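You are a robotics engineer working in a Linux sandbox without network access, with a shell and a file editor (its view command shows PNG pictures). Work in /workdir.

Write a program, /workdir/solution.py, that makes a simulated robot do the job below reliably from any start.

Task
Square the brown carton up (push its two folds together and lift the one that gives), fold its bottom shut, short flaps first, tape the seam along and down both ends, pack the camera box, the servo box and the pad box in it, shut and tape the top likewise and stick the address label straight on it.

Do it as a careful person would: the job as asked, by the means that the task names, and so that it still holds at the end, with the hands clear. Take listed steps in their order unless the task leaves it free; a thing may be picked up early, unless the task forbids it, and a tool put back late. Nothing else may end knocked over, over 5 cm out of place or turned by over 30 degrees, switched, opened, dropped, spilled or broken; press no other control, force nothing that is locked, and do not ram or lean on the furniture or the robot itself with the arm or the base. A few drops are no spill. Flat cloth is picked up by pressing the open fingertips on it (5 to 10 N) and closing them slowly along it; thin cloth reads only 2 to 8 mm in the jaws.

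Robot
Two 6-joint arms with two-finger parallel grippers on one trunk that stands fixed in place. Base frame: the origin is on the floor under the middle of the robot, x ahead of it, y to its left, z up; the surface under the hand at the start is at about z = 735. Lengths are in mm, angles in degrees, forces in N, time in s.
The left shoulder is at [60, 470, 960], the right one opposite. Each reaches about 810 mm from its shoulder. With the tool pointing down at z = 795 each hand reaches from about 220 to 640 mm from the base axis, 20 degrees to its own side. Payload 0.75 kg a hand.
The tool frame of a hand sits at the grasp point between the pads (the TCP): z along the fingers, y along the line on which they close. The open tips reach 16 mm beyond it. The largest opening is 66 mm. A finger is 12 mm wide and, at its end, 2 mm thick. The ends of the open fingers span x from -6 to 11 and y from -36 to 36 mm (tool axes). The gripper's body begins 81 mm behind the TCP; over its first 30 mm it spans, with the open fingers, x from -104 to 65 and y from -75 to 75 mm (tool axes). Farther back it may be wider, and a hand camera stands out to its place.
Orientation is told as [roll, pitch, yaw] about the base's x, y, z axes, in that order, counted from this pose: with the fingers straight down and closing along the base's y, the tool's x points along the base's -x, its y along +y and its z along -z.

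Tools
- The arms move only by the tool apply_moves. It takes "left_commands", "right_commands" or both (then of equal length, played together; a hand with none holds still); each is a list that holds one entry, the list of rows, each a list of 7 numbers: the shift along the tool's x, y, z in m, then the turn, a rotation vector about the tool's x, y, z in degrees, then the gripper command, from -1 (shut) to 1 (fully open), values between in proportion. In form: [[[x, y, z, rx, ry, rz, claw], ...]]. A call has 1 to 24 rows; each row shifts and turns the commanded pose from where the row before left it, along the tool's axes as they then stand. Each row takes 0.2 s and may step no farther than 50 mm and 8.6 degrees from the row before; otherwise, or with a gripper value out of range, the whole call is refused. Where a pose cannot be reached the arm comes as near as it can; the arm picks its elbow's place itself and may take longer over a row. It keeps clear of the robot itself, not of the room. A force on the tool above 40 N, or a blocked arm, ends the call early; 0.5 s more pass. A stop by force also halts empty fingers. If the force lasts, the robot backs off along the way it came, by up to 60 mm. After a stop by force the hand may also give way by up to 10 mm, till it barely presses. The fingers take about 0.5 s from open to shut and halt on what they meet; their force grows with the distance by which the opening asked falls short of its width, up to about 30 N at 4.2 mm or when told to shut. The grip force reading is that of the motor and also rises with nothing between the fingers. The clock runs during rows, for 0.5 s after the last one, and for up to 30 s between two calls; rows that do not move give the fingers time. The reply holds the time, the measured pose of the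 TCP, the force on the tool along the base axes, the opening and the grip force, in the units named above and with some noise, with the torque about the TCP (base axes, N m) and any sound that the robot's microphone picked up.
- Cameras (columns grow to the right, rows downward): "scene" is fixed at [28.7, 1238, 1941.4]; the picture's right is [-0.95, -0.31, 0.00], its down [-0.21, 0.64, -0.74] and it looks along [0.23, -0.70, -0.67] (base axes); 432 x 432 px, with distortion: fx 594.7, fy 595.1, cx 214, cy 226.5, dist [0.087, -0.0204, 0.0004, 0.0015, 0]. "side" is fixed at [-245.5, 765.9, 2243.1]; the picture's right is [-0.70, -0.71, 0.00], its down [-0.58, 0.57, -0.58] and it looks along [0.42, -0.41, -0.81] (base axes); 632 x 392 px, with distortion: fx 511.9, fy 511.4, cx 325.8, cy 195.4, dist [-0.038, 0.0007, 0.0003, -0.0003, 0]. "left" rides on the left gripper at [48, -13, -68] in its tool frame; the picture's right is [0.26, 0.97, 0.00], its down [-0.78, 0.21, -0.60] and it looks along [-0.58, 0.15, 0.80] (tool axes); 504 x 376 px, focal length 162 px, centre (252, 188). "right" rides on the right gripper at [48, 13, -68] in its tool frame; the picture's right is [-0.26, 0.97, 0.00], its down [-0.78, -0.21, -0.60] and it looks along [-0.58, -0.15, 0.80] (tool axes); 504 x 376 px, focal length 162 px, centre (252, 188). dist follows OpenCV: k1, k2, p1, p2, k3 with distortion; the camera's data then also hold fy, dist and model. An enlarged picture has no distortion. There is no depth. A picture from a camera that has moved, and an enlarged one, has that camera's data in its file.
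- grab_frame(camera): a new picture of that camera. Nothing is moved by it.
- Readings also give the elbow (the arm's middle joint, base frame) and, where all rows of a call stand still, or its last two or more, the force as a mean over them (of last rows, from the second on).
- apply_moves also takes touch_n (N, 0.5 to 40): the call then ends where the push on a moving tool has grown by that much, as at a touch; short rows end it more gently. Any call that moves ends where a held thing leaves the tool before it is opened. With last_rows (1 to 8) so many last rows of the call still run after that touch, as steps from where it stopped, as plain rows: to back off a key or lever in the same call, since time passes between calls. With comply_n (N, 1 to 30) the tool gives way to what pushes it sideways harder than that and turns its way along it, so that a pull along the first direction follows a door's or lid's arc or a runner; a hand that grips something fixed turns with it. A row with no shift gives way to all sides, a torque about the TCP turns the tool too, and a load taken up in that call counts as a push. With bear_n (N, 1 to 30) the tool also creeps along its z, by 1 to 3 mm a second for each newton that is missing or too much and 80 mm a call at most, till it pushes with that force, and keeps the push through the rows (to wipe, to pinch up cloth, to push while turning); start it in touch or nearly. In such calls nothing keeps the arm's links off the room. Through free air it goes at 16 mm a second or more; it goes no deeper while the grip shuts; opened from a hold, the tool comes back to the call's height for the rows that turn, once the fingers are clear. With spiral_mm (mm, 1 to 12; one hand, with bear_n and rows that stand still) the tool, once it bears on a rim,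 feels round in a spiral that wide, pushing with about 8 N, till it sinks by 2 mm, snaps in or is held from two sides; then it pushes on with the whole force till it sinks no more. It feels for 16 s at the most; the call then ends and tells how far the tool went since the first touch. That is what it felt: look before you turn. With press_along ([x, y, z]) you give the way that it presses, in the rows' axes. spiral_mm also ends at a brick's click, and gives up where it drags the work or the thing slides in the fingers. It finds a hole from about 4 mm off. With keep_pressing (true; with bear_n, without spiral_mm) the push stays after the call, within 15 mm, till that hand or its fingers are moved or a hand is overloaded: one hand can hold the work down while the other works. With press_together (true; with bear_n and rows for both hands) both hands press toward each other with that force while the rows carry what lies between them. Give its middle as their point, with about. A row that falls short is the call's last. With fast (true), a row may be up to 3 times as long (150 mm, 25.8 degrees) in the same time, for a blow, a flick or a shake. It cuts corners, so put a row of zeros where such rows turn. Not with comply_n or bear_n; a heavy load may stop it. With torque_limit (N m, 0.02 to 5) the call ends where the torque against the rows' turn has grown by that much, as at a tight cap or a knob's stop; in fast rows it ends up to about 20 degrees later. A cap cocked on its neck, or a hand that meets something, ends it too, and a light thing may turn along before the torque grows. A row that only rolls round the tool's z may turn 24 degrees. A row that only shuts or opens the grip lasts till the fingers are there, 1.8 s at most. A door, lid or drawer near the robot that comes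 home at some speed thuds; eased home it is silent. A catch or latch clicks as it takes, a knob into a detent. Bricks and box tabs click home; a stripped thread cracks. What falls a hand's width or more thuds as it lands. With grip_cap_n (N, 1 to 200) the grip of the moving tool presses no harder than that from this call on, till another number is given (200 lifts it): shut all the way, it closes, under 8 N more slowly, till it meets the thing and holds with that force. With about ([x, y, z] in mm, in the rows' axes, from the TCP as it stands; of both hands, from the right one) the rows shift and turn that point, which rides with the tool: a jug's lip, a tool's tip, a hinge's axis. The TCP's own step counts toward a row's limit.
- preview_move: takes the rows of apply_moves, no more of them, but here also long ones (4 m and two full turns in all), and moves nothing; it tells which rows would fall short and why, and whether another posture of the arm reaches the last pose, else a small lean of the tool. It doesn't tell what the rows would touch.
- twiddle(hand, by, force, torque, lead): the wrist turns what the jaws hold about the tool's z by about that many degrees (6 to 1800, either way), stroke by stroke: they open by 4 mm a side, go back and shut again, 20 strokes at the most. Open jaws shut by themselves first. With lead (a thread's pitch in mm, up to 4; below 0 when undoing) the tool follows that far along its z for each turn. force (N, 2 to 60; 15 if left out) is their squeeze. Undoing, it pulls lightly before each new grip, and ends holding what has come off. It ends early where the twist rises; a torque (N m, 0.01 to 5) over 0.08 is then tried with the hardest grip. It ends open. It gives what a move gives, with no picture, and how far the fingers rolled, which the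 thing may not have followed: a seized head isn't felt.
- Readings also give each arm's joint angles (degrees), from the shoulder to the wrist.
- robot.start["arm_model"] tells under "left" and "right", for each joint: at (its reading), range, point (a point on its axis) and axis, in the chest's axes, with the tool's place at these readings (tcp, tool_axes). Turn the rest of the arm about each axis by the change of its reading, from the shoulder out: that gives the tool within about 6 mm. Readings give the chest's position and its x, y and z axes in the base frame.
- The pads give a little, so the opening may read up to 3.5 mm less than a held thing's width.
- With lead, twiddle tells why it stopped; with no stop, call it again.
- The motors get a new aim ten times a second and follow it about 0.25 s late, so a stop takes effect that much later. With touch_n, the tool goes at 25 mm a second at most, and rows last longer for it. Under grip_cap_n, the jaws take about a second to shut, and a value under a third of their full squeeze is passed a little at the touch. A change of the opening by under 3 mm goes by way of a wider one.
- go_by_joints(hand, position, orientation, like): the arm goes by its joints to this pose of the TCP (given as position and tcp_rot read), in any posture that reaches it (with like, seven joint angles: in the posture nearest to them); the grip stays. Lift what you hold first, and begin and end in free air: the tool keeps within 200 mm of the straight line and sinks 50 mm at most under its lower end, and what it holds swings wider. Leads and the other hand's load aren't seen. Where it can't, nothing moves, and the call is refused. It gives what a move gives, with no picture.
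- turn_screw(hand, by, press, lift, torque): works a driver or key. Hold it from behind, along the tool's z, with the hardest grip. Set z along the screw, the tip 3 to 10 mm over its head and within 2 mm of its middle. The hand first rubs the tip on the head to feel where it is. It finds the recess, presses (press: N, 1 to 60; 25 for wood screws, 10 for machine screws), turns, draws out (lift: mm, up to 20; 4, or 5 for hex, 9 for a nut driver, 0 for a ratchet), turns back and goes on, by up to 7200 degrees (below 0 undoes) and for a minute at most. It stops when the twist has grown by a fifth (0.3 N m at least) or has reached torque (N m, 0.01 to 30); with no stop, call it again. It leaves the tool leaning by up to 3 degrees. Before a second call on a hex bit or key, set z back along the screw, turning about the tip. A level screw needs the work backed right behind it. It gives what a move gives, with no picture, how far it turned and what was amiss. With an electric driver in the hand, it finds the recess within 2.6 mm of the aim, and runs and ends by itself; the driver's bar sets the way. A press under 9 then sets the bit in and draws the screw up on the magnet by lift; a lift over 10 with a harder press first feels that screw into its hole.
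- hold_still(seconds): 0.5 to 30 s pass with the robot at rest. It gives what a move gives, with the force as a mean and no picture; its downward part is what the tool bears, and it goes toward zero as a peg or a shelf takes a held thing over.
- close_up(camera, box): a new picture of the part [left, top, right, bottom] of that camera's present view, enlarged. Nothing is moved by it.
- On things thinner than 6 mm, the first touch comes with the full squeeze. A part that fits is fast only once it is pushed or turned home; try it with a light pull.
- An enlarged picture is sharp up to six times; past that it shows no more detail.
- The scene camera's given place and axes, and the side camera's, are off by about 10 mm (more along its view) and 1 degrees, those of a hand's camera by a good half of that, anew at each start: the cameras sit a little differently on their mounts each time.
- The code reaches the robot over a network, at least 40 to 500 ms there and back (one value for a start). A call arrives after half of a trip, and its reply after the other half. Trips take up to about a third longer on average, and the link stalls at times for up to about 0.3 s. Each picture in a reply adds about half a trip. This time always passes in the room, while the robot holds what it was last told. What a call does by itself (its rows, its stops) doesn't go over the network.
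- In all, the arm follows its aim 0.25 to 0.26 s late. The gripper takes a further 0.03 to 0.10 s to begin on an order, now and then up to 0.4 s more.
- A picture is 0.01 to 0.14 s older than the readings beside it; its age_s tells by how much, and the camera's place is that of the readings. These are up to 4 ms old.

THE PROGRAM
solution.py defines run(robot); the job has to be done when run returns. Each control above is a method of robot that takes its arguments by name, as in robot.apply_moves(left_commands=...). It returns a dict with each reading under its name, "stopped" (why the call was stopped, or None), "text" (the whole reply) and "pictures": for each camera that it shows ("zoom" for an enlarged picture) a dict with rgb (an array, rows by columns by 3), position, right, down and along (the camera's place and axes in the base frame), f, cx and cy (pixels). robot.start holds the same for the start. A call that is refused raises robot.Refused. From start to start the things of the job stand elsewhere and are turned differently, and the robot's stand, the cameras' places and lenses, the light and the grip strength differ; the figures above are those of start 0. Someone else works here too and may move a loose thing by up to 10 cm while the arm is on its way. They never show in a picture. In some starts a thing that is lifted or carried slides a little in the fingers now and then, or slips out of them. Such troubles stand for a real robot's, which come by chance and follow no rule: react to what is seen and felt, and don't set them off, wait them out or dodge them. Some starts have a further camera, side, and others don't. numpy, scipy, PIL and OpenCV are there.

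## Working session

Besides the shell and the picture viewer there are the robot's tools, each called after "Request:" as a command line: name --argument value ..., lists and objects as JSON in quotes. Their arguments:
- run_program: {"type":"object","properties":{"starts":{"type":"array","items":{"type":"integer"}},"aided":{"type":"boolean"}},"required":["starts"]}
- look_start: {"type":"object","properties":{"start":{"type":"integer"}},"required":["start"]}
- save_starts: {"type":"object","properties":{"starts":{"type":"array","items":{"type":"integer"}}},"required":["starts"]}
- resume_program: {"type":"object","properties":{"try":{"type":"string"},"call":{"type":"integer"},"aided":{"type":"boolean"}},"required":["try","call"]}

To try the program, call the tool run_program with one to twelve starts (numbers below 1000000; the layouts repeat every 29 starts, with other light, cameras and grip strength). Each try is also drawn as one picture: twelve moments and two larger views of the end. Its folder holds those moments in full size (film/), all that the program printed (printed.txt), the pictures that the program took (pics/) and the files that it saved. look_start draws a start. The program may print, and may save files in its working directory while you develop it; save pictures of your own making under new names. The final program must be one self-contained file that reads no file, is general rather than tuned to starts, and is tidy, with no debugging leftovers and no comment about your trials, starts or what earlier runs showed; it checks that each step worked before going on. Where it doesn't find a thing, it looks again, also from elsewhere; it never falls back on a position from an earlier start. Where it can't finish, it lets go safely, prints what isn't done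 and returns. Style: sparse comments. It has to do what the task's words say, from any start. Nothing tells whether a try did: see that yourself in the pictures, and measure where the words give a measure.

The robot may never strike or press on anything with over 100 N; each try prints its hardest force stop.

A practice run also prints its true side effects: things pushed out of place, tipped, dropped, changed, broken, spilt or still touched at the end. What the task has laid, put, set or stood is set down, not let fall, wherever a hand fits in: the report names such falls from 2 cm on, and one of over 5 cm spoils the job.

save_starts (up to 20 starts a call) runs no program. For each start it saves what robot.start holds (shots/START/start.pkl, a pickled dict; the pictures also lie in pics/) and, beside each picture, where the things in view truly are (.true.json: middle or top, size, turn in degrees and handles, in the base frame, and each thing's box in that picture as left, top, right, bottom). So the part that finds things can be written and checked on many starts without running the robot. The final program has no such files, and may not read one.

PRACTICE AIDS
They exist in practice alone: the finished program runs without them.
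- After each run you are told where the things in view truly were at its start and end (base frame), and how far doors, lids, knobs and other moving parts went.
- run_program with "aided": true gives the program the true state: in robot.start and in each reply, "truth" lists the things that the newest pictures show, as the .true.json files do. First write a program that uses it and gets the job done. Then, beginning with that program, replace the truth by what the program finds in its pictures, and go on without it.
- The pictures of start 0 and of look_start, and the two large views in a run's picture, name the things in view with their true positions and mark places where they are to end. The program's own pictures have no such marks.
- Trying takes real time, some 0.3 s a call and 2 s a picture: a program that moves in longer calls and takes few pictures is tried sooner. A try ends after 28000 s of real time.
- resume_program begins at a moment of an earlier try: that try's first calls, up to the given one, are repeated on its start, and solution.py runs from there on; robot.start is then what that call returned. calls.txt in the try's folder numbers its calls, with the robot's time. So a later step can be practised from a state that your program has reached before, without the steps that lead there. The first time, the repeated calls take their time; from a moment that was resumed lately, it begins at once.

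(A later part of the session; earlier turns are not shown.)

```bash
cd /workdir; cat dev/src/d_poses.py dev/src/e_plan.py
```

```text
# ---------------------------------------------------------------- the bench

class Kind(NamedTuple):
    """A loose thing: the parts it is known by, its bulk, the height of its origin and the hand on its side."""
    parts: list
    bulk: list
    z: float
    look: Look
    yaws: range
    hand: str


def box_kind(name, size):
    parts = [upright(block(*size, 5), 0, 0, 0)]
    return Kind(parts, parts, TABLE + size[2] / 2, BOX_LOOKS[name], range(0, 180, 12), LEFT)


FLAT = placed(lying_carton((0, 0, 0, 2)), np.eye(3), -TABLE * EZ)
KINDS = {'carton': Kind(FLAT, [upright(block(377, 253, 12, 25), 75, 0, 6)], TABLE, FLAT_LOOK, range(-176, 0, 8), LEFT),
         'tape gun': Kind(GUN_RED, GUN_BODY, GUN_HEIGHT, GUN_LOOK, range(-180, 180, 10), RIGHT),
         'label': Kind(LABEL, FEEDER, LABEL_HEIGHT, LABEL_LOOK, range(-90, 90, 10), RIGHT),
         **{name: box_kind(name, size) for name, size in BOXES.items()}}


def put(parts, frame):
    return placed(parts, frame.R, frame.at())


class Bench:
    """The room that things take up. Till it is mapped, the table counts as full."""

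    def __init__(self):
        self.field, self.edge = None, None
        self.bulk = {'robot': [upright(block(370, 1200, 100, 100), 0, 0, 783)],
                     'unknown': [upright(block(800, 1500, 90, 100), 600, 0, 780),
                                 upright(block(400, 1500, 300, 100), 790, 0, 880)]}

    def map(self, views):
        """Where no view shows the table and no known thing lies, something stands that rises away from its foot."""
        del self.bulk['unknown']
        table = GRID + TABLE * EZ
        votes = sum(blue(view.colours(table)) * (1 if view.camera in SIDE else 2) for view in views)
        ahead = np.abs(GRID[0, :, 1]) < 450
        self.edge = GRID[((votes > 1)[:, ahead].mean(1) > .25).argmax(), 0, 0]
        taken = (votes < 2) & (self.gap(table + 15 * EZ) > 25) & (GRID[..., 0] > self.edge + 20)
        taken = ndimage.binary_opening(taken, iterations=2, border_value=1)
        height = taken * np.minimum(25 + 2 * CELL * ndimage.distance_transform_edt(taken), 280)
        self.field = ndimage.distance_transform_edt(height[::2, ::2, None] <= np.arange(0, 400, 2 * CELL), 2 * CELL)

    def gap(self, points, *ignored):
        gaps = distance([part for name, parts in self.bulk.items() if name not in ignored for part in parts], points)
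        if self.field is None:
            return gaps
        cells = np.moveaxis(points - GRID[0, 0] - TABLE * EZ, -1, 0) / (2 * CELL)
        return np.minimum(gaps, ndimage.map_coordinates(self.field, cells, order=1, mode='nearest') - CELL)


# ---------------------------------------------------------------- poses

def resting(hand):
    return Pose(hand, vec(330, 320 * SIDE[hand], 1040), aim(vec(.05, -.76 * SIDE[hand], -.65), -EX))


def lookout(hand, x=340, y=340):
    return Pose(hand, vec(x, y * SIDE[hand], 1020), aim(leaning(EX, 15), -EX))


def calibration_postures(hand, target, gap):
    """Postures of wide variety that look at the target, each followed by the one nearest to it."""
    random, found = np.random.default_rng(0), []
    while len(found) < 12:
        p = vec(random.uniform(280, 520), target[1] + SIDE[hand] * random.uniform(-120, 380), random.uniform(880, 1030))
        z = unit(target - p + vec(*random.normal(0, 50, 2), 0))
        pose = Pose(hand, p, aim(z, level(random.uniform(0, 360))))
        q = postures(pose)[int(random.random() < .3)]
        if z[2] < -.35 and min(headroom(q), abs(q[4]) - 4, q[2] - 20) > 10 and gap(hand_points(pose)).min() > 25:
            found.append(q)
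    ordered = [postures(lookout(hand))[0]]
    while found:
        ordered.append(found.pop(int(np.argmin([norm(q - ordered[-1]) for q in found]))))
    return ordered[1:]


def pressing(hand, point, force=0, jaw=0):
    """Fingertips on a level surface, the hand leaning toward its shoulder."""
    away = level(heading(point - shoulder(hand)))
    R = within_reach(fingertip(hand, point, aim(leaning(away, 10), -away)), limit=575).R
    return fingertip(hand, point, R, EZ, jaw, force)


def dragging(flat, up, force=0):
    return [pressing(hand, flat.at(along, 0, top + up), force) for hand, along, top in ((LEFT, -60, 9), (RIGHT, 190, 12.5))]


def stopping(flat, hand, angle, inward=0):
    """The fingertip that keeps the carton from sliding; it climbs as the wall next to it rises."""
    share = np.clip((angle - 40) / 45, 0, 1)
    R = aim(leaning(flat.e, 25 + 18 * share), -flat.w * SIDE[hand])
    along, up = 30 * share * level(angle)[:2]
    return fingertip(hand, flat.at(inward - LONG / 2 + along, 0, .5 + up), R, EZ)


def lifting(flat, hand, angle, off=0):
    """The fingertip under the wall that ends in the fold that gives."""
    radial, normal = flat.e * cos(angle) + EZ * sin(angle), flat.e * sin(angle) - EZ * cos(angle)
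    R = aim(leaning(-flat.e, 30 + 35 * np.clip((angle - 45) / 90, 0, 1)), flat.e)
    return fingertip(hand, flat.at(LONG / 2 + 5, 0, CARD) + 140 * radial + (CARD + off) * normal, R, normal)


def straddling(flat, hand, slant, angle, force=0, off=0):
    """The fingertips on either side of the tube's upper corner, pressing down along its wall."""
    radial, outward = (flat.e * cos(a) + EZ * sin(a) for a in (angle, angle / 2))
    off += (CARD - 12 * cos(angle / 2)) / sin(angle / 2)
    point = flat.at(LONG / 2, 0, CARD) + SHORT * radial + off * outward
    back = flat.w * SIDE[hand]
    return fingertip(hand, point, aim(-outward - slant * back, back), jaw=24)._replace(push=-force * radial)


def shearing(flat, hand, angle, up, force=0):
    """The fingertips on the wall that lies on top, where they do not tip the tube."""
    point = flat.at(SHORT * cos(angle) + 55, 0, 2 * CARD + SHORT * sin(angle) + up)
    return fingertip(hand, point, aim(leaning(flat.e, 30), -flat.w * SIDE[hand]), EZ, 0, force)


def clamping(middle, roll, gap, force=0):
    """Both open hands against the short walls, rolled about the carton's length."""
    poses = []
    for hand in SIDE:
        inward = middle.e * SIDE[hand]
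        R = turn(roll * middle.e) @ aim(leaning(inward, 63), EZ * SIDE[hand])
        poses.append(fingertip(hand, middle.at() - (LONG / 2 + CARD + gap) * inward, R, -inward, 66, force))
    return poses


def tucking(rim, hand, inside, up, lean=12):
    """The fingertips at the short flap on the hand's side, so far inside of its hinge and above it."""
    inward = rim.e * SIDE[hand]
    point = rim.at(0, -8 * (rim.z == RIM_UPRIGHT), up - CARD) - (END - inside) * inward
    return within_reach(fingertip(hand, point, aim(leaning(inward, lean), -rim.w)), rim.e, 590)


def on_long_flap(rim, hand, R, angle, radius, face):
    """A fingertip on the outer (1) or inner (-1) face of the long flap on the hand's side."""
    inward = -rim.w * SIDE[hand]
    radial, normal = inward * sin(angle) + EZ * cos(angle), face * (EZ * sin(angle) - inward * cos(angle))
    return fingertip(hand, rim.at() - FLANK * inward + radius * radial + 2 * normal, R, normal)


def folding(rim, angle, radius=55):
    return [on_long_flap(rim, LEFT, aim(leaning(level(rim.yaw - 40), 50), -EZ), angle, radius, 1),
            on_long_flap(rim, RIGHT, aim(leaning(level(rim.yaw + 70), 30), EZ), angle, radius, 1)]


def spreading(rim, angle, radius=52):
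    axes = {hand: aim(leaning(-rim.w * SIDE[hand], 10), level(rim.yaw + x)) for hand, x in ((LEFT, -90), (RIGHT, 105))}
    return [within_reach(on_long_flap(rim, hand, R, angle, radius, -1)) for hand, R in axes.items()]


def pinching(rim, up, jaw):
    """The left hand at the top edge of the upright long flap on its side."""
    return Pose(LEFT, rim.at(-60, FLANK, 56.5 + up), aim(leaning(rim.e, 50), -EZ), jaw)


def flipping(middle, roll, tilt, gap, force=0):
    """The left fingertips as a pivot on one long wall, the open right hand turning the other."""
    w, reach = middle.w, SHORT / 2 + CARD + gap
    pivot = aim(leaning(level(middle.yaw - 65), 54), -middle.e)
    crank = turn((roll + 20) * w) @ aim(leaning(w, 90 - tilt), EZ)
    return [fingertip(LEFT, middle.at(0, reach), pivot, w, 0, force),
            fingertip(RIGHT, middle.at(0, -reach), crank, -w, 66, force)]


def on_top(rim, along, across, up):
    return rim.at(along, across, CARD / 2 + up)


def holding(rim, up, force=0):
    """The open left hand on both long flaps."""
    return fingertip(LEFT, on_top(rim, -45, 0, up), aim(leaning(level(rim.yaw - 10), 27), -EZ), EZ, 66, force)


def steadying(rim, up, force=0):
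    """The left fingertips on the top, beside the tape."""
    return dabbing(rim, 28, 48, up, force)


class Grip(NamedTuple):
    """A held thing's axes and origin in the tool's frame."""
    R: np.ndarray
    p: np.ndarray

    def pose(self, hand, R, origin, jaw=None):
        """The hand's pose that gives the thing these axes and this origin."""
        tool = R @ self.R.T
        return Pose(hand, origin - tool @ self.p, tool, jaw)

    def slid(self, x, z, pitch, twist=0):
        R = turn(vec(0, pitch, twist))
        return Grip(R @ self.R, R @ self.p + vec(x, 0, z))


GUN_GRIPPED = Grip(GUN_IN_HAND, -GUN_IN_HAND @ GUN_GRIP)
GUN_WEIGHT = 4.2
WRIST_OVER = vec(25, -5, 105, -25, 10, -20)


def rolling(rim, grip, along, up, lean, push=ZERO, twist=0):
    """The gun upright with its roller's axis at a place over the seam; twist makes up for the pads' give."""
    ahead = rim.e * sin(lean) - EZ * cos(lean)
    R = np.c_[ahead, np.cross(ahead, rim.w), -rim.w]
    pose = grip.pose(RIGHT, R, on_top(rim, along, 0, up) - R @ GUN_ROLLER)
    return pose._replace(R=turn(-twist * rim.w) @ pose.R, push=push)


def carried_points(pose, grip, parts):
    return edge_points(placed(placed(parts, *grip), pose.R, pose.p))


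# Along and across the carton, and the hand's lean away from the nearer wall.
SEATS = {'camera box': (31, 10, 0), 'servo box': (-30, -36.5, 10), 'pad box': (-30, 41.5, -10)}
FLOOR = TABLE + 2 * CARD


def box_grips(name, height):
    lean = turn(SEATS[name][2] * EY)
    tools = [lean @ DOWN @ turn(roll * EZ) for roll in (0, 180)]
    return [Grip(tool.T, -tool.T @ vec(0, 0, height / 2 + 1)) for tool in tools]


def packing(rim, name, grip, height):
    """From over the carton's side down to the box's seat."""
    along, across, _ = SEATS[name]
    seat = FLOOR + height / 2 + .5 - rim.z
    places = (-15, 120, 105), (-10, 0, 95), (.4 * along, .6 * across, seat + 62), (along, across, seat + 46), (along, across, seat)
    return [within_reach(grip.pose(LEFT, turn((rim.yaw + 90) * EZ), rim.at(*place)), limit=594) for place in places]


LABEL_SEAT = 0, -32


def label_pinch(edge, roll, along, up, jaw=None):
    """The right hand at the near edge of a label, its jaws above and below it."""
    ahead = leaning(edge.e, 58)
    R = aim(ahead * cos(40) + edge.w * sin(40), edge.w) @ turn(roll * EZ)
    return fingertip(RIGHT, edge.at(along, 0, up), R, jaw=jaw)


def dabbing(rim, along, across, up, force=0):
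    point = on_top(rim, along, across, up)
    R = within_reach(fingertip(LEFT, point, aim(leaning(level(rim.yaw - 60), 34), -EZ)), limit=580).R
    return fingertip(LEFT, point, R, EZ, 0, force)


# ---------------------------------------------------------------- planning

def lack(value, wanted):
    return np.maximum(wanted - value, 0)


def overreach(poses, limit=588):
    return max(lack(limit, norm(wrist_reach(pose))) for pose in poses)


def gripping(gun, up=0):
    return GUN_GRIPPED.pose(RIGHT, gun.R, gun.at(up=up), 40)


def plan_station(bench, gun):
    """Where the carton is to stand for taping and packing, and where the gun is to rest beside it."""
    loose = 'carton', 'tape gun', *BOXES
    nudges = [Frame(*(gun.at() + far * level(way))[:2], gun.yaw + yaw, gun.z)
              for far, way, yaw in product((15, 25, 36), (-90, -60, -30), (0, -12))]
    needs = [np.vstack([hand_points(gripping(rest)), edge_points(put(GUN_BODY, rest))]) for rest in (gun, *nudges)]
    rests = [(0, gun)] + [(6 + 3 * lack(bench.gap(points, *loose).min(), 8), rest) for rest, points in zip(nudges, needs[1:])]
    envelope, plans = [upright(block(LONG + 2 * CARD, SHORT + 2 * CARD, 220, 100), 0, 0, -70)], []
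    for x, y, yaw in product(range(380, 451, 10), range(-40, 61, 10), (-28, -34, -40, -46)):
        high, low = Frame(x, y, yaw, RIM_BOTTOM_UP), Frame(x, y, yaw, RIM_UPRIGHT)
        near_end = [rolling(rim, GUN_GRIPPED, -128, -30, 62) for rim in (high, low)]
        far_end = rolling(low, GUN_GRIPPED, 150, -42, -30)
        load = max(levers(RIGHT, postures(pose)[0])[1] for pose in (*near_end, far_end))
        swept = np.vstack([carried_points(far_end, GUN_GRIPPED, GUN_BODY), hand_points(far_end)])
        cost = (400 * lack(1.25, load) + .3 * overreach([Pose(LEFT, low.at(31, 10, -60), DOWN)], 594)
                + lack(x - END * cos(yaw), bench.edge) + lack(bench.gap(swept, *loose).min(), 15)
                + .1 * abs(yaw + 34) + .01 * abs(x - 410))
        plans += [(cost + extra + lack(distance(put(envelope, high), points).min(), 15), high, rest)
                  for (extra, rest), points in zip(rests, needs)]
    return min(plans)[1:]


def squaring_poses(flat):
    middle = flat._replace(z=TABLE + CARD + SHORT / 2)
    return ([stopping(flat, LEFT, 25, -15), stopping(flat, LEFT, 90), lifting(flat, RIGHT, 3).moved(32 * flat.e)]
            + [lifting(flat, RIGHT, angle) for angle in (3, 90)] + [straddling(flat, RIGHT, 0, 92)] + clamping(middle, 36, 0))


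def flat_sweep(flat, goal):
    """The room for sliding the flat carton to a goal and for the wall that leans out as it is squared."""
    leaning_wall = put([upright(block(50, 253, 20, 25), -135, 0, 40)], goal)
    return [part for t in (0, .33, .67, 1) for part in put(KINDS['carton'].bulk, flat.toward(goal, t))] + leaning_wall


def plan_flat(bench, flat):
    """Where the flat carton can be squared; its present place, if that will do."""
    boxes, plans = [part for name in BOXES for part in bench.bulk[name]], []
    for goal in [flat] + [Frame(*place) for place in product(range(370, 471, 20), range(30, 241, 15), (-90, -80))]:
        poses = squaring_poses(goal)
        outline = edge_points(flat_sweep(flat, goal)[1:])
        hands = np.vstack([hand_points(pose) for pose in poses])
        cost = (overreach(poses, 585) + lack(goal.x, bench.edge + 95) + 2 * lack(10, abs(goal.yaw + 84))
                + lack(bench.gap(outline, 'carton', 'robot', *BOXES).min(), 12)
                + lack(bench.gap(hands, 'carton', *BOXES).min(), 12)
                + .15 * lack(distance(boxes, np.vstack([outline, hands])).min(), 15)
                + 3 * (goal != flat) + .02 * norm(goal.at() - flat.at()))
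        plans.append((cost, goal))
    return min(plans)[1]


def plan_box(bench, name, place, station, keep_out):
    """The nearest place for a box that is out of the way, in easy reach and can be slid to."""
    solid = bench.bulk[name][0][0]
    radius, outline = norm(solid.half[:2]), edge_points(put([upright(solid, 0, 0, 0)], place))[::4] - place.at()
    shifts = np.array([ZERO] + [far * level(way) for far, way in product(range(25, 201, 15), range(0, 360, 12))])
    goals = place.at() + shifts
    reach = norm((goals - shoulder(LEFT))[:, :2], axis=1)
    room = [bench.gap((place.at() + t * shifts)[:, None] + outline, name).min(1) for t in (0, .25, .5, .75, 1)]
    cost = (lack(580, reach) + lack(reach, 250) + lack(goals[:, 0], bench.edge + radius)
            + lack(norm((goals - station.at())[:, :2], axis=1), 235)
            + 3 * lack(np.min(room[1:], 0), min(8, room[0][0])))
    if keep_out:
        cost += lack(distance(keep_out, goals[:, None] + outline).min(1), 12)
    cost[1:] += 4 + .04 * norm(shifts[1:], axis=1) + .4 * lack(room[-1][1:], 30) + .3 * lack(555, reach[1:])
    return Frame(*goals[cost.argmin()][:2], place.yaw, place.z)
```

```bash
cd /workdir; cat dev/src/b_vision.py dev/hook.py
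```

```text
# ---------------------------------------------------------------- shapes

class Solid:
    """A block or a disc about its own origin, with points and tangents along its edges."""

    def __init__(self, outline, height, step, is_round=False):
        count = len(outline)
        self.is_round = is_round
        self.corners = np.array([(x, y, z) for z in (-height / 2, height / 2) for x, y in outline])
        self.half = np.abs(self.corners).max(0)
        edges = [(k + i, k + (i + 1) % count) for k in (0, count) for i in range(count)]
        points, tangents = [], []
        for a, b in self.corners[edges + [(i, i + count) for i in range(count)]]:
            pieces = round(norm(b - a) / step)
            points += [a + (b - a) * (i + .5) / pieces for i in range(pieces)]
            tangents += [unit(b - a)] * pieces
        self.points, self.tangents = np.array(points), np.array(tangents)

    def distance(self, points):
        beyond = np.abs(points) - self.half
        if self.is_round:
            beyond = np.stack([norm(points[..., :2], axis=-1) - self.half[0], beyond[..., 2]], -1)
        return norm(np.maximum(beyond, 0), axis=-1) + np.minimum(beyond.max(-1), 0)


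def block(x, y, z, step=10):
    return Solid(vec((-x, -y), (x, -y), (x, y), (-x, y)) / 2, z, step)


def disc(radius, height, step=8):
    return Solid([radius * level(a)[:2] for a in range(0, 360, 12)], height, step, True)


def placed(parts, R, origin):
    """A shape is a list of parts: (solid, axes, middle)."""
    return [(solid, R @ axes, origin + R @ middle) for solid, axes, middle in parts]


def upright(solid, *middle):
    return solid, np.eye(3), vec(*middle)


def edge_points(parts):
    return np.vstack([solid.points @ axes.T + middle for solid, axes, middle in parts])


def distance(parts, points):
    return np.min([solid.distance((points - middle) @ axes) for solid, axes, middle in parts], 0)


CARD, FLAP, LONG, SHORT = 3.5, 76, 220, 150
END, FLANK = LONG / 2 + CARD / 2, SHORT / 2 + CARD / 2
RIM_BOTTOM_UP, RIM_UPRIGHT = TABLE + 176.5, TABLE + 102.5
WALLS = block(LONG, CARD, 101, 12), block(SHORT, CARD, 94, 12)
FLAPS = block(LONG - 3, CARD, FLAP, 12), block(SHORT - 8, CARD, FLAP, 12)


def carton(shear, upper, lower):
    """The tube along z. Walls count anticlockwise from the long one at -y; a flap folded inward is at 90."""
    parts, corner = [], -LONG / 2 * EX - SHORT / 2 * level(shear)
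    for i, direction in enumerate((0, shear, 180, 180 + shear)):
        wall, axes = WALLS[i % 2], turn(direction * EZ)
        middle = corner + axes @ vec(wall.half[0], -CARD / 2, 0)
        corner = corner + 2 * wall.half[0] * axes[:, 0]
        parts.append((wall, axes, middle))
        for end, angle in ((1, upper[i]), (-1, lower[i])):
            flap = axes @ turn(-end * angle * EX)
            parts.append((FLAPS[i % 2], flap, middle + end * (wall.half[2] * EZ + FLAP / 2 * flap[:, 2])))
    return parts


def lying_carton(x):
    """x: the middle and heading of the wall on the table, and the angle of the short walls."""
    frame, shear = Frame(*x[:3]), x[3]
    middle = frame.at(SHORT / 2 * cos(shear), 0, CARD + SHORT / 2 * sin(shear))
    return placed(carton(shear, [0] * 4, [0] * 4), np.c_[frame.e, EZ, -frame.w], middle)


def standing_carton(x, rim):
    """x: middle, heading, shear and the angles of the upper flaps."""
    frame, lower = Frame(*x[:3], rim), 90 * (rim == RIM_UPRIGHT)
    return placed(carton(x[3], x[4:], [lower] * 4), frame.R, frame.at(up=-50.5))


GUN_HEIGHT, LABEL_HEIGHT = TABLE + 29, TABLE + 75
GUN_RED = [upright(block(129, 20.5, 28, 14), -87, -17, -1.4), upright(block(4, 20.6, 28.1, 3), -149.6, -17, -1.4),
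           upright(disc(38.3, 3, 4), 38, 10.5, 23.4)]
GUN_BODY = [GUN_RED[0], upright(disc(53, 58, 12), 38, 10.5, 0), upright(block(75, 45, 56, 12), 116.5, -40, 0)]
GUN_GRIP, GUN_ROLLER, GUN_IN_HAND = vec(-35, -16.5, 0), vec(142, -49, 0), np.diag([1.0, -1.0, -1.0])
LABEL = [upright(block(100, 76, .3, 5), 0, 0, 0)]
FEEDER = [upright(block(120, 118, 75), 33, 0, -37.5)]
BOXES = {'camera box': (90, 52, 34), 'servo box': (75, 45, 40), 'pad box': (65, 42, 32)}
GRIPPER = [upright(block(56, 150, 30, 20), 0, 0, -96), upright(block(17, 44, 20, 20), 56.5, 0, -80),
           upright(block(49, 42, 40, 20), -79.5, 0, -115), upright(block(60, 70, 110, 25), 0, 0, -165)]
FINGERS = [upright(block(24, 50, 97, 25), 2.5, 0, -32.5)]
GRIPPER_POINTS = np.vstack([edge_points(GRIPPER)] + [solid.corners + middle for solid, _, middle in GRIPPER])


def hand_points(pose):
    gap = 33 if pose.jaw is None else pose.jaw / 2
    fingers = [TIP + (x * (5.1 + .2 * back), y * (gap + 2 + .41 * back), -back)
               for back, x, y in product((0, 20, 40, 60), (-1, 1), (-1, 1))]
    return np.vstack([GRIPPER_POINTS, fingers]) @ pose.R.T + pose.p


# ---------------------------------------------------------------- colours

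def tint(rgb):
    rgb = rgb + 3
    total = rgb.sum(-1)
    return (rgb[..., 0] - rgb[..., 2]) / total, rgb[..., 1] / total - 1 / 3, total


def brown(rgb):
    warm, green, total = tint(rgb)
    return (warm > .085) & (green > -.05) & (green < .04) & (total > 90)


def blue(rgb):
    warm, green, total = tint(rgb)
    return (warm < -.06) & (np.abs(green + .005) < .025) & (total > 90)


def red(rgb):
    warm, green, total = tint(rgb)
    pure = rgb[..., 1] - rgb[..., 2] < .25 * (rgb[..., 0] - rgb[..., 2])
    return (warm > .14) & (green < -.05) & pure & (total > 60)


def rosy(rgb):
    """Red, even in glare."""
    r, g, b = np.moveaxis(rgb, -1, 0)
    return (r - g > .12 * r + 5) & (g - b < .3 * (r - b))


def teal(rgb):
    warm, green, total = tint(rgb)
    return (warm < -.12) & (green > .04) & (total > 50)


def purple(rgb):
    warm, green, total = tint(rgb)
    return (warm < -.1) & (green < -.05) & (total > 50)


def white(rgb):
    warm, green, total = tint(rgb)
    return (np.abs(warm - .01) < .06) & (np.abs(green) < .025) & (total > 430)


def black(rgb):
    return (rgb.sum(-1) < 200) & (np.ptp(rgb, axis=-1) < 8 + .2 * rgb.max(-1))


def either(*colours):
    return lambda rgb: np.any([colour(rgb) for colour in colours], 0)


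def neither(*colours):
    return lambda rgb: ~np.any([colour(rgb) for colour in colours], 0)


class Look(NamedTuple):
    """A thing's telling colour, and the colours inside and outside its outline."""
    colour: Callable
    inside: Callable
    outside: Callable


FLAT_LOOK = Look(brown, brown, blue)
CARTON_LOOK = Look(brown, brown, neither(brown, black))
GUN_LOOK = Look(red, red, neither(red, black))
HELD_GUN_LOOK = Look(rosy, rosy, neither(rosy))
LABEL_LOOK = Look(white, white, neither(white))
BOX_LOOKS = {name: Look(colour, either(colour, white), either(blue, brown))
             for name, colour in zip(BOXES, (teal, purple, red))}


# ---------------------------------------------------------------- vision

FIXED_ERRORS = [12, 12, 12, 1, 1, 1]
ARM_ERRORS = [5, 5, 5, .6, .6, .6, .8, .6, .5, 3, 1.5, 3]
PICTURE_ERRORS = [.7, .7, .7, .1, .1, .1]
CELL = 5
GRID = np.stack(np.meshgrid(np.arange(150, 950, CELL), np.arange(-700, 750, CELL), [0.0], indexing='ij'), -1)[:, :, 0]


class Rig:
    """Corrections to each camera's mount (shift, turn) and, for the hands, to the joint readings."""

    def __init__(self, cameras):
        self.slots, self.spread = {}, []
        for camera in cameras:
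            errors = ARM_ERRORS if camera in SIDE else FIXED_ERRORS
            self.slots[camera] = slice(len(self.spread), len(self.spread) + len(errors))
            self.spread = self.spread + errors
        self.values = np.zeros(len(self.spread))

    def __getitem__(self, camera):
        return self.values[self.slots[camera]]


class View:
    """A picture and the corrected place of its camera."""

    def __init__(self, rig, camera, picture, joints=None):
        self.rig, self.camera, self.joints = rig, camera, joints
        self.rgb = picture['rgb'].astype('f4')
        self.size = vec(*self.rgb.shape[1::-1])
        self.focal, self.centre = float(picture['f']), vec(picture['cx'], picture['cy']) - .5
        u, _, v = np.linalg.svd(np.c_[picture['right'], picture['down'], picture['along']])
        p, R = (ZERO, np.eye(3)) if joints is None else chain(camera, joints)[:2]
        self.mount = R.T @ (vec(*picture['position']) - p), R.T @ u @ v
        self.place(np.zeros(6))

    def place(self, slack):
        errors, self.slack = self.rig[self.camera], slack
        self.carrier = (ZERO, np.eye(3)) if self.joints is None else chain(self.camera, self.joints + errors[6:])
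        p, R = self.carrier[:2]
        self.position = p + R @ (self.mount[0] + errors[:3]) + slack[:3]
        self.R = turn(slack[3:]) @ R @ turn(errors[3:6]) @ self.mount[1]

    def jacobian(self):
        """How the camera shifts and turns with the rig's values."""
        J = np.zeros((6, len(self.rig.values)))
        own = J[:, self.rig.slots[self.camera]]
        own[:3, :3] = own[3:, 3:6] = self.carrier[1]
        if self.joints is not None:
            axes, pivots = self.carrier[2:]
            own[:, 6:] = np.c_[np.radians(np.cross(axes, self.position - pivots)), axes].T
        return J

    def project(self, points):
        d = (points - self.position) @ self.R
        return d[..., :2] / np.maximum(d[..., 2:], 1) * self.focal + self.centre, d[..., 2]

    def sample(self, pixels):
        flat = pixels.reshape(-1, pixels.shape[-2], 2).astype('f4')
        rgb = cv2.remap(self.rgb, flat[..., 0], flat[..., 1], cv2.INTER_LINEAR, borderValue=0)
        return rgb.reshape(*pixels.shape[:-1], 3)

    def colours(self, points):
        return self.sample(self.project(points)[0])

    def outline(self, parts):
        """The indices of the edge points on the silhouette, their pixels, outward normals and depths."""
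        points = edge_points(parts)
        pixels, depth = self.project(points)
        along = self.project(points + np.vstack([solid.tangents @ axes.T for solid, axes, _ in parts]))[0] - pixels
        seen = np.flatnonzero((depth > 25) & (pixels > 2).all(1) & (pixels < self.size - 3).all(1))
        normals = along[seen, ::-1] * vec(1, -1) / np.maximum(norm(along[seen], axis=1, keepdims=True), 1e-9)
        probes = pixels[seen] + vec(.2, 3, -.2, -3)[:, None, None] * normals
        covered = np.zeros(probes.shape[:2], bool)
        for solid, axes, middle in parts:
            corners, z = self.project(np.vstack([solid.corners, solid.points]) @ axes.T + middle)
            corners = corners[z > 15] if z.min() < 15 else corners[:len(solid.corners)]
            if len(corners) > 2:
                hull = corners[cv2.convexHull(corners.astype('f4'), returnPoints=False)[:, 0]]
                inward = (np.roll(hull, -1, 0) - hull)[:, ::-1] * vec(-1, 1)
                covered |= (probes @ inward.T >= (hull * inward).sum(1)).all(-1)
        ahead, behind = covered[:2].any(0), covered[2:].any(0)
        normals[ahead] *= -1
        on = ahead != behind
        return seen[on], pixels[seen[on]], normals[on], depth[seen[on]]

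    def match(self, parts, look, reach):
        """The silhouette points that have a fitting colour edge within reach, its pixels and its normals."""
        index, pixels, normals, depth = self.outline(parts)
        self.expected = len(index)
        if not len(index):
            return index, pixels, normals
        reach = (reach * self.focal / depth)[:, None]
        step = np.maximum(reach / 14, .7)
        rgb = self.sample(pixels[:, None] + (np.arange(-17, 18) * step)[..., None] * normals[:, None])
        away = np.abs(np.arange(-14, 15)) * step / (reach + 1)
        score = norm(rgb[:, 2:-4] - rgb[:, 4:-2], axis=2) * (1 - .4 * away) * (away < 1)
        score *= look.inside(rgb[:, :-6]) & look.outside(rgb[:, 6:])
        rows, best = np.arange(len(index)), score.argmax(1)
        ramp = rgb[rows[:, None], best[:, None] + np.arange(7)] - rgb[rows, best + 6][:, None]
        share = np.clip((ramp * ramp[:, :1]).sum(2) / np.maximum((ramp[:, :1] ** 2).sum(2), 1), 0, 1)
        edge = pixels + (best - 17.5 + share.sum(1))[:, None] * step * normals
        found = score[rows, best] > 8
        return index[found], edge[found], normals[found]


def fit(views, shape, look, guess, spread, reaches=(16, 8, 4, 2.5), rig=None):
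    """Fits the parameters of a shape, and the rig if given, to the edges in the views.

    Returns them with the share of the outline that each view confirms."""
    guess, x, count = vec(*guess), vec(*guess), len(guess)
    shared = count + (len(rig.values) if rig else 0)
    prior = np.r_[spread, rig.spread if rig else [], PICTURE_ERRORS * len(views)] ** -2.0
    for view in views:
        view.place(np.zeros(6))
    for reach in reaches:
        matches = [view.match(shape(x), look, reach) for view in views]
        for _ in range(3):
            points = edge_points(shape(x))
            slopes = np.stack([edge_points(shape(x + .01 * d)) - points for d in np.eye(count)], -1) / .01
            normal, support = np.diag(prior), np.zeros(len(views))
            gradient = prior * np.concatenate([x - guess, rig.values if rig else []] + [v.slack for v in views])
            for i, (view, (index, edge, across)) in enumerate(zip(views, matches)):
                pixels, depth = view.project(points[index])
                miss, scale = ((pixels - edge) * across).sum(1), view.focal / depth
                pull = np.c_[across * view.focal, -((pixels - view.centre) * across).sum(1)] / depth[:, None] @ view.R.T
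                camera = -np.c_[pull, np.radians(np.cross(points[index] - view.position, pull))]
                J = np.c_[np.einsum('ni,nij->nj', pull, slopes[index]), camera @ view.jacobian()[:, :shared - count], camera]
                weight = 1 / (np.maximum(.5, reach / 5 * scale) ** 2 + miss ** 2)
                at = np.r_[:shared, shared + 6 * i:shared + 6 * i + 6]
                normal[np.ix_(at, at)] += J.T @ (J * weight[:, None])
                gradient[at] += J.T @ (weight * miss)
                support[i] = (np.abs(miss) < 2 * scale).sum() / max(view.expected, 20)
            step = -np.linalg.solve(normal, gradient)
            x += step[:count]
            if rig:
                rig.values += step[count:shared]
            for view, change in zip(views, step[shared:].reshape(-1, 6)):
                view.place(view.slack + change)
    return x, support


def search(views, shape, look, yaws, near, allowed):
    """The place (x, y, yaw) in the allowed cells where a shape's shadow best covers its colour."""
    plane = GRID + near[2] * EZ
    seen = [view.colours(plane) for view in views]
    seen = [.6 * look.inside(rgb).astype('f4') + .4 * look.colour(rgb).astype('f4') for rgb in seen]
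    best = []
    for yaw in yaws:
        parts = shape(vec(near[0], near[1], yaw))
        score = np.zeros(plane.shape[:2], 'f4')
        for view, mask in zip(views, seen):
            stamp = np.zeros((141, 141), 'u1')
            for solid, axes, middle in parts:
                rays = solid.corners @ axes.T + middle - view.position
                shadow = view.position + rays * (near[2] - view.position[2]) / np.minimum(rays[:, 2:], -20)
                cv2.fillConvexPoly(stamp, cv2.convexHull(((shadow - near)[:, 1::-1] / CELL + 70.5).astype('i4')), 1)
            kernel = (2.0 * stamp - cv2.dilate(stamp, np.ones((7, 7), 'u1'))) / max(stamp.sum(), 1)
            score += cv2.filter2D(mask, -1, kernel.astype('f4'), borderType=cv2.BORDER_CONSTANT)
        cell = np.unravel_index(np.where(allowed, score, -9).argmax(), score.shape)
        best.append((score[cell], *plane[cell][:2], yaw))
    return vec(*max(best)[1:])




# ---- development wrapper ----
import pickle, traceback, time, json
from PIL import Image
np.set_printoptions(precision=1, suppress=True, linewidth=220)
def log(*a):
    with open('log.txt', 'a') as f: print(*a, file=f)
def short(v):
    if isinstance(v, Frame): return '(%.0f %.0f %.1f)' % v[:3]
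    if isinstance(v, np.ndarray): return str(v)
    return str(v)
STATE = dict(n=0, pics=0, T={})
_call = Body.call
def call(self, control, **kw):
    t = time.time()
    try: r = _call(self, control, **kw)
    except Trouble as e: log('   REFUSED', control, str(e)[:200]); raise
    STATE['n'] += 1
    for th in r.get('truth') or []: STATE['T'][th['name'].replace('brown carton ', '')] = dict(th, n=STATE['n'])
    if control in ('apply_moves', 'go_by_joints'):
        hands = [kw['hand']] if 'hand' in kw else [h for h in SIDE if h + '_commands' in kw]
        heard = re.findall(r'heard: (.*)', r['text']); s = ''
        for h in hands:
            p, g = self.pose(h), self.arms[h].goal
            s += ' %s %s e%s r%.1f F%s o%.1f' % (h[0], g.p.round().astype(int), p.p - g.p, norm(turn_between(p.R, g.R)), np.round(r[h + '_force']).astype(int), self.opening(h))
        log('  .', STATE['n'], '%.0fs' % r['time_s'], control[0], s, ('HEARD ' + ','.join(heard)) if heard else '', ('STOP ' + r['stopped'][:150]) if r['stopped'] else '', 'REACH' if 'reach' in r['text'] else '')
    return r
Body.call = call
def truth(name):
    T = STATE['T']; t = T.get({'carton': 'brown carton', 'tape gun': 'red tape gun', 'label': 'address label'}.get(name, name))
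    if not t or STATE['n'] - t['n'] > 6: return ''
    out = 'TRUE %s %s tilt %s' % (t['centre'], t['yaw'], t['tilt'])
    if name == 'carton':
        if t['tilt'] > 60 and 'left wall' in T:
            yaw = t['yaw']; sg = -1 if yaw > 45 else 1; f = Frame(*t['centre'][:2], yaw - 180 * (sg < 0)); th = T['left wall']['now']
            out = 'TRUE (%.0f %.0f %.0f) z%.0f' % (*f.at(sg * 76.75 * cos(th), 76.75 * sin(th))[:2], f.yaw, t['centre'][2])
        out += ' ' + ' '.join('%s%s=%.0f' % (k[0], k.split()[1][0].upper(), v['now']) for k, v in sorted(T.items()) if 'now' in v and 'punch' not in k and (abs(v['now']) > 2 and 'flap' in k or k == 'left wall') and STATE['n'] - v['n'] < 7)
    return out
_fit = fit
def fit(views, shape, look, guess, spread, *a):
    x, support = _fit(views, shape, look, guess, spread, *a)
    STATE.setdefault('fits', []).append((views, shape(x), look, support, x))
    if len(views) < 9: log('     fit', x, (support * 100).astype(int))
    else: log('     fit', x, (support * 100).astype(int), views[0].rig.values)
    return x, support
def picture(tag):
    fits = STATE.pop('fits', [])
    if not fits: return
    views, parts, look, support, x = max([f for f in fits if f[0] is fits[-1][0]], key=lambda f: f[3].sum())
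    ims = []
    for v in views[:4]:
        k = 480 / v.size[0]; im = cv2.resize(np.clip(v.rgb, 0, 255).astype('u1'), None, fx=k, fy=k, interpolation=cv2.INTER_AREA)
        v.place(np.zeros(6)); i, uv, n, z = v.outline(parts); ok = v.match(parts, look, 3)[0]
        for j, p in zip(i, uv): cv2.circle(im, tuple((((p + .5) * k - .5) * 16).astype(int).tolist()), 16, (0, 255, 0) if j in ok else (255, 0, 255), -1, cv2.LINE_AA, 4)
        ims.append(np.pad(im[:480], ((0, max(0, 480 - len(im))), (0, 0), (0, 0))))
    Image.fromarray(np.hstack(ims)).save('v%04d_%s.jpg' % (STATE['n'], tag.replace(' ', '_')), quality=85)
def traced(cls, method, show):
    f = getattr(cls, method)
    def g(self, *a, **k):
        try: out = f(self, *a, **k)
        except Trouble as e:
            log('   TROUBLE in', method, str(e)[:200]); picture(method + '_failed'); raise
        show(self, out, *a); return out
    setattr(cls, method, g)
traced(Workplace, 'find', lambda s, o, name, *a: (log('   find', name, short(o), truth(name)), picture(name)))
traced(Workplace, 'locate', lambda s, o, *a: (log('   locate', short(o), np.array(s.flaps), truth('carton')), picture('carton')))
traced(Workplace, 'locate_lying', lambda s, o, *a: (log('   lying', short(o), '%.1f' % s.shear, truth('carton')), picture('lying')))
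traced(Workplace, 'in_hand', lambda s, o, *a: (log('   in_hand', o), picture('inhand')))
traced(Job, 'label_on', lambda s, o, *a: (log('   label_on', o, truth('label')), picture('label')))
traced(Job, 'calibrate', lambda s, o: (log('   calibrated', short(s.places['carton']), truth('carton')), picture('cal')))
traced(Job, 'survey', lambda s, o: log('   plan', short(s.station), short(s.gun_rest), 'edge', s.bench.edge))
for _n in ('plan_flat', 'plan_box'):
    def _w(f, n):
        def g(*a):
            o = f(*a); log('   ' + n, a[1] if n == 'plan_box' else '', short(o)); return o
        return g
    globals()[_n] = _w(globals()[_n], _n)
import os
def slow(n, cams=(), point=None, radius=200):
    """split moves into n-row calls, with pictures"""
    send = Body.send
    def g(self, tracks):
        for i in range(0, max(map(len, tracks.values())), n):
            send(self, {h: t[i:i + n] for h, t in tracks.items()})
            ims = []
            for c in cams:
                if c in SIDE: ims.append(self.view(c).rgb)
            if any(c not in SIDE for c in cams): ims += [v.rgb for v in self.look(point if point is not None else self.pose(list(tracks)[-1]).p, radius, ()) if v.camera in cams]
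            if ims:
                Image.fromarray(np.hstack([cv2.resize(np.clip(im, 0, 255).astype('u1'), (int(im.shape[1] * 376 / im.shape[0]), 376)) for im in ims])).save('s%04d.jpg' % STATE['n'], quality=85)
                log('      ', truth('carton'))
    Body.send = g
    return lambda: setattr(Body, 'send', send)
def run(robot):
    job = Job(robot); first = 0
    if RESUME:
        ck = pickle.load(open(RESUME, 'rb')); first = ck.pop('_i'); STATE['n'] = ck.pop('_n')
        job.rig.slots, job.rig.spread, job.rig.values = ck.pop('_rig')
        job.fixed = []
        for d in ck.pop('_fixed'): v = View.__new__(View); vars(v).update(d, rig=job.rig); job.fixed.append(v)
        for h, d in ck.pop('_arms').items(): d['command'] = Pose(*d['command']); vars(job.arms[h]).update(d)
        b = ck.pop('_bench'); job.bench.field, job.bench.edge = b[:2]; job.bench.bulk = {}
        for k, parts in b[2].items():
            job.bench.bulk[k] = []
            for d, R, t in parts: s = Solid.__new__(Solid); vars(s).update(d); job.bench.bulk[k].append((s, R, t))
        un = lambda v: Frame(*v[1:]) if isinstance(v, tuple) and len(v) and isinstance(v[0], str) and v[0] == 'F' else {k: un(x) for k, x in v.items()} if isinstance(v, dict) else v
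        vars(job).update(un(ck))
    steps = job.steps()
    for i, (name, step, *args) in list(enumerate(steps))[first:LAST + 1]:
        log('===== %d %s, call %d, %.0fs, cpu %.0f' % (i, name, STATE['n'], job.reply['time_s'], time.process_time()))
        def logged(*a):
            try: return step(*a)
            except Trouble as e: log('   TROUBLE', str(e)[:200], [f'{f.name}:{f.lineno}' for f in traceback.extract_tb(e.__traceback__)][1:4]); picture('trouble'); raise
        try: job.attempt(logged, *args) if RETRY else logged(*args)
        except Trouble: log('===== FAILED', name); return
        except Exception: log('===== CRASH', traceback.format_exc()); return
        picture('end%d' % i)
        pk = lambda v: ('F', *map(float, v)) if isinstance(v, Frame) else {k: pk(x) for k, x in v.items()} if isinstance(v, dict) else v
        ck = pk({k: v for k, v in vars(job).items() if k not in ('robot', 'reply', 'rig', 'fixed', 'arms', 'bench')})
        ck.update(_i=i + 1, _n=STATE['n'], _rig=(job.rig.slots, job.rig.spread, job.rig.values), _fixed=[{k: x for k, x in vars(v).items() if k != 'rig'} for v in job.fixed],
                  _arms={h: {k: tuple(x) if k == 'command' else x for k, x in vars(a).items() if k != 'rig'} for h, a in job.arms.items()},
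                  _bench=(job.bench.field.astype('f4'), job.bench.edge, {k: [(vars(s), R, t) for s, R, t in p] for k, p in job.bench.bulk.items()}))
        pickle.dump(ck, open('ck_%02d.pkl' % (i + 1), 'wb'))
    log('===== END call %d, %.0fs' % (STATE['n'], job.reply['time_s']))
```

```bash
cd /workdir; dev/L 082 0 9999 a | tail -40 | cut -c1-220; ls runs/082_start0 runs/082_start0/film; cat runs/082_start0/printed.txt | tail
```

```text
## 082_start0/log.txt
===== 18 stick the label on, call 547, 874s, cpu 1
     fit [381.2   4.8 -33.9  91.2  83.4  90.   85.8  89.7] [72 91 45 53]
   locate (381 5 -33.9) [83.4 90.  85.8 89.7] TRUE (379 1 -34) z787 bT=90 fT=90 lB=90 lT=90 lW=89 rB=90 rT=90
     fit [  0. -32.   0.] [0 0 0 0]
     fit [-30. -32.   0.] [0 0 0 0]
     fit [ 30.1 -48.8 -15.9] [4 0 0 0]
   label_on None TRUE [498.0, -450.0, 810.0] -100.0 tilt 0
     fit [ 501.6 -445.8   -9.2] [ 41  98 100]
   find label (502 -446 -9.2) TRUE [498.0, -450.0, 810.0] -100.0 tilt 0
  . 559 880s a  r [ 330 -320 1040] e[-0.7 -0.4  0.5] r0.5 F[ 2  0 -1] o23.5   
  . 560 882s g  r [ 435 -546  897] e[ 0.  -1.3  0. ] r0.2 F[ 1 -1  3] o23.5   
  . 561 884s g  r [ 417 -444  886] e[ 0.1 -0.8 -0.2] r0.4 F[2 0 2] o23.5   
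     fit [ 494.7 -446.3   -9.2] [ 62  98 100]
   find label (495 -446 -9.2) TRUE [498.0, -450.0, 810.0] -100.0 tilt 0
  . 565 887s a  r [ 420 -446  816] e[ 0.3 -0.7 -0.7] r0.4 F[-2  1  3] o23.5   
  . 566 888s a  r [ 444 -451  816] e[-0.6  0.1  0.3] r0.4 F[-2  0  2] o23.5   
  . 567 890s a  r [ 444 -451  816] e[-0.5  0.4  0.3] r0.6 F[-10  -1   8] o2.8   
  . 568 893s a  r [ 405 -444  876] e[-0.5  0.1 -1.9] r0.1 F[ 3 -1 -4] o0.1   
  . 569 898s a  r [ 358 -159  965] e[ 2.1 -1.4 -0.2] r0.4 F[-2 -3  1] o0.1   
  . 570 900s a  r [334 -17 975] e[-0.5 -0.2  0.8] r0.6 F[ 0 -5  0] o0.1   
     fit [ 494.6 -446.7   -5.3] [0 2 1]
  . 574 902s a  r [334 -17 925] e[-0.9  1.  -0.2] r0.2 F[1 2 1] o0.1   
  . 575 906s a  r [318  -6 854] e[0.1 0.2 0.7] r0.3 F[-1 -4  2] o0.1   
  . 576 907s a  l [ 330  320 1040] e[-2.8  0.3  0.7] r0.4 F[ 0 -1 -1] o0.2  STOP stopped in row 1 (right hand): the held thing left the tool; the commanded pose is now the measured one 
   TROUBLE stopped in row 1 (right hand): the held thing left the tool; the commanded pose is now the measured one ['stick_label:1779', 'lay_label:1759', 'approach:1143']
===== FAILED stick the label on
runs/082_start0:
calls.txt
film
film.png
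log.txt
pics
printed.txt
solution.py
v0551_carton.jpg
v0555_label.jpg
v0558_label.jpg
v0564_label.jpg
v0576_trouble.jpg

runs/082_start0/film:
00_743s.png
01_743s.png
02_786s.png
03_786s.png
04_786s.png
05_827s.png
06_827s.png
07_871s.png
08_871s.png
09_871s.png
10_907s.png
11_907s.png
```

View /workdir/runs/082_start0/film.png

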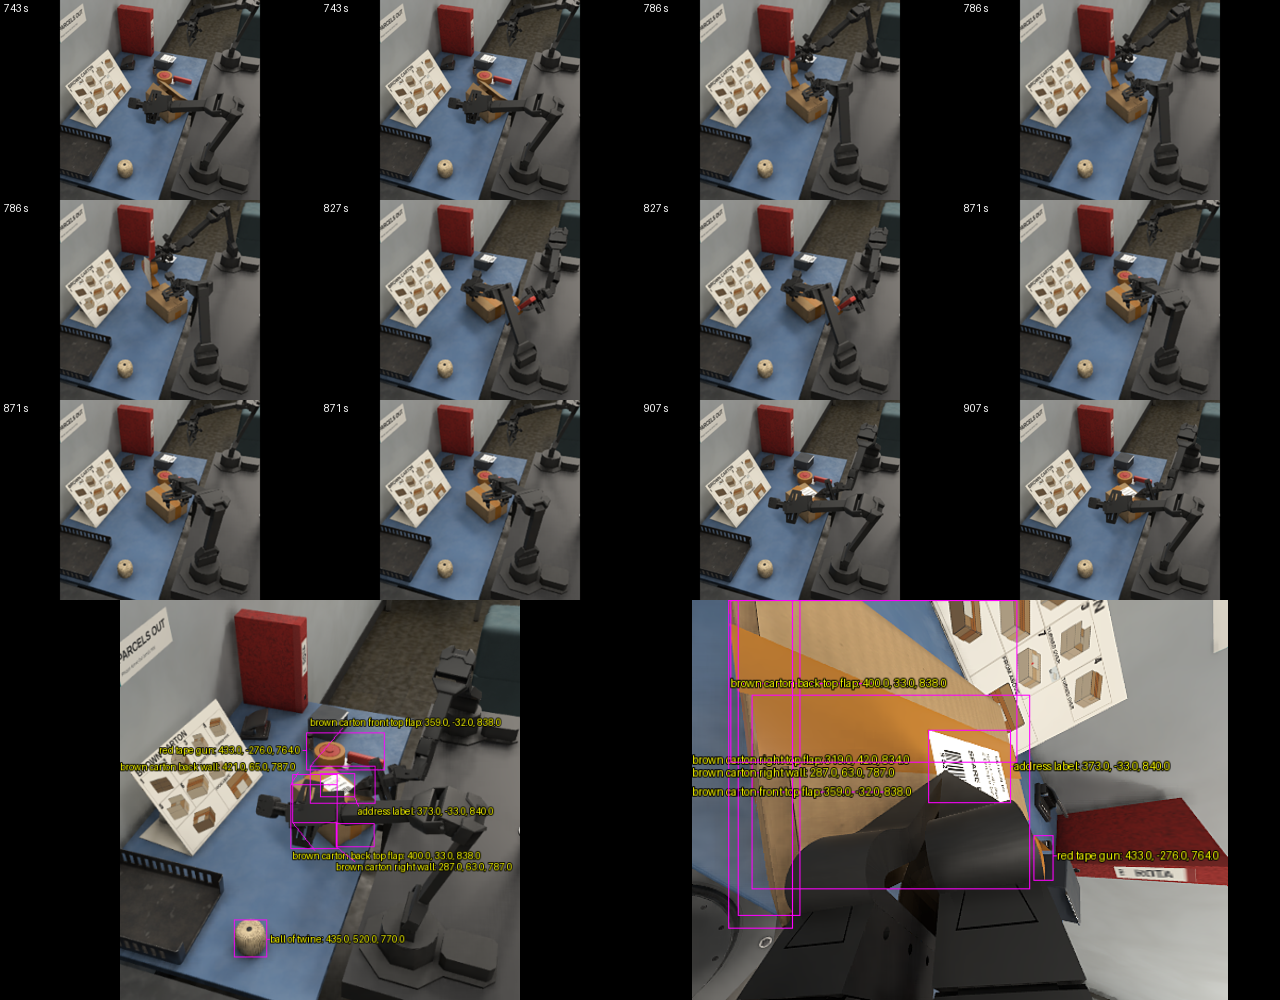

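```bash
cd /workdir; ls dev; ls runs | head -100 | tr '\n' ' '; ls *.md dev/*.md 2>/dev/null; df -h /workdir | tail -1; nproc
```

```text
L
an1.py
an2.py
an3.py
an4.py
an5.py
an6.py
an7.py
b.sh
bot.py
draw.py
dry.py
dry2.py
e1.py
e2.py
e3.py
e4.py
e5.py
eye.py
feas.py
fitk.py
fitk2.py
gmap.py
gun1.py
hook.py
inh.py
job.py
jt.py
kin.py
lay.py
lg.sh
lib0.py
maps.py
mk.sh
mont.py
ortho.py
src
sub.py
t1.py
vis0.py
wrap.py
002_start0 003_start0 004_start0 005_start0 006_start0 007_start0 007_start4 007_start5 008_start0 009_start0 010_start0 011_start4 012_start0 013_start0 014_start0 015_start0 016_start0 017_start0 018_start0 019_start0 020_start0 021_start0 022_start0 023_start0 024_start0 025_start0 026_start0 027_start0 028_start0 029_start0 030_start0 031_start0 032_start0 033_start0 034_start0 035_start0 036_start0 037_start0 038_start0 039_start0 040_start0 041_start0 042_start0 043_start0 044_start0 045_start0 046_start0 047_start0 048_start0 049_start0 050_start0 051_start0 052_start0 053_start0 054_start0 055_start0 056_start0 057_start0 058_start0 059_start0 061_start0 061_start2 061_start4 061_start5 062_start2 062_start4 063_start0 064_start0 065_start0 066_start0 067_start0 068_start0 069_start0 070_start0 071_start0 072_start0 073_start0 074_start0 075_start0 076_start0 077_start0 078_start0 079_start0 080_start0 081_start0 082_start0 /dev/vda        252G  2.8G   79G   4% /
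2
```

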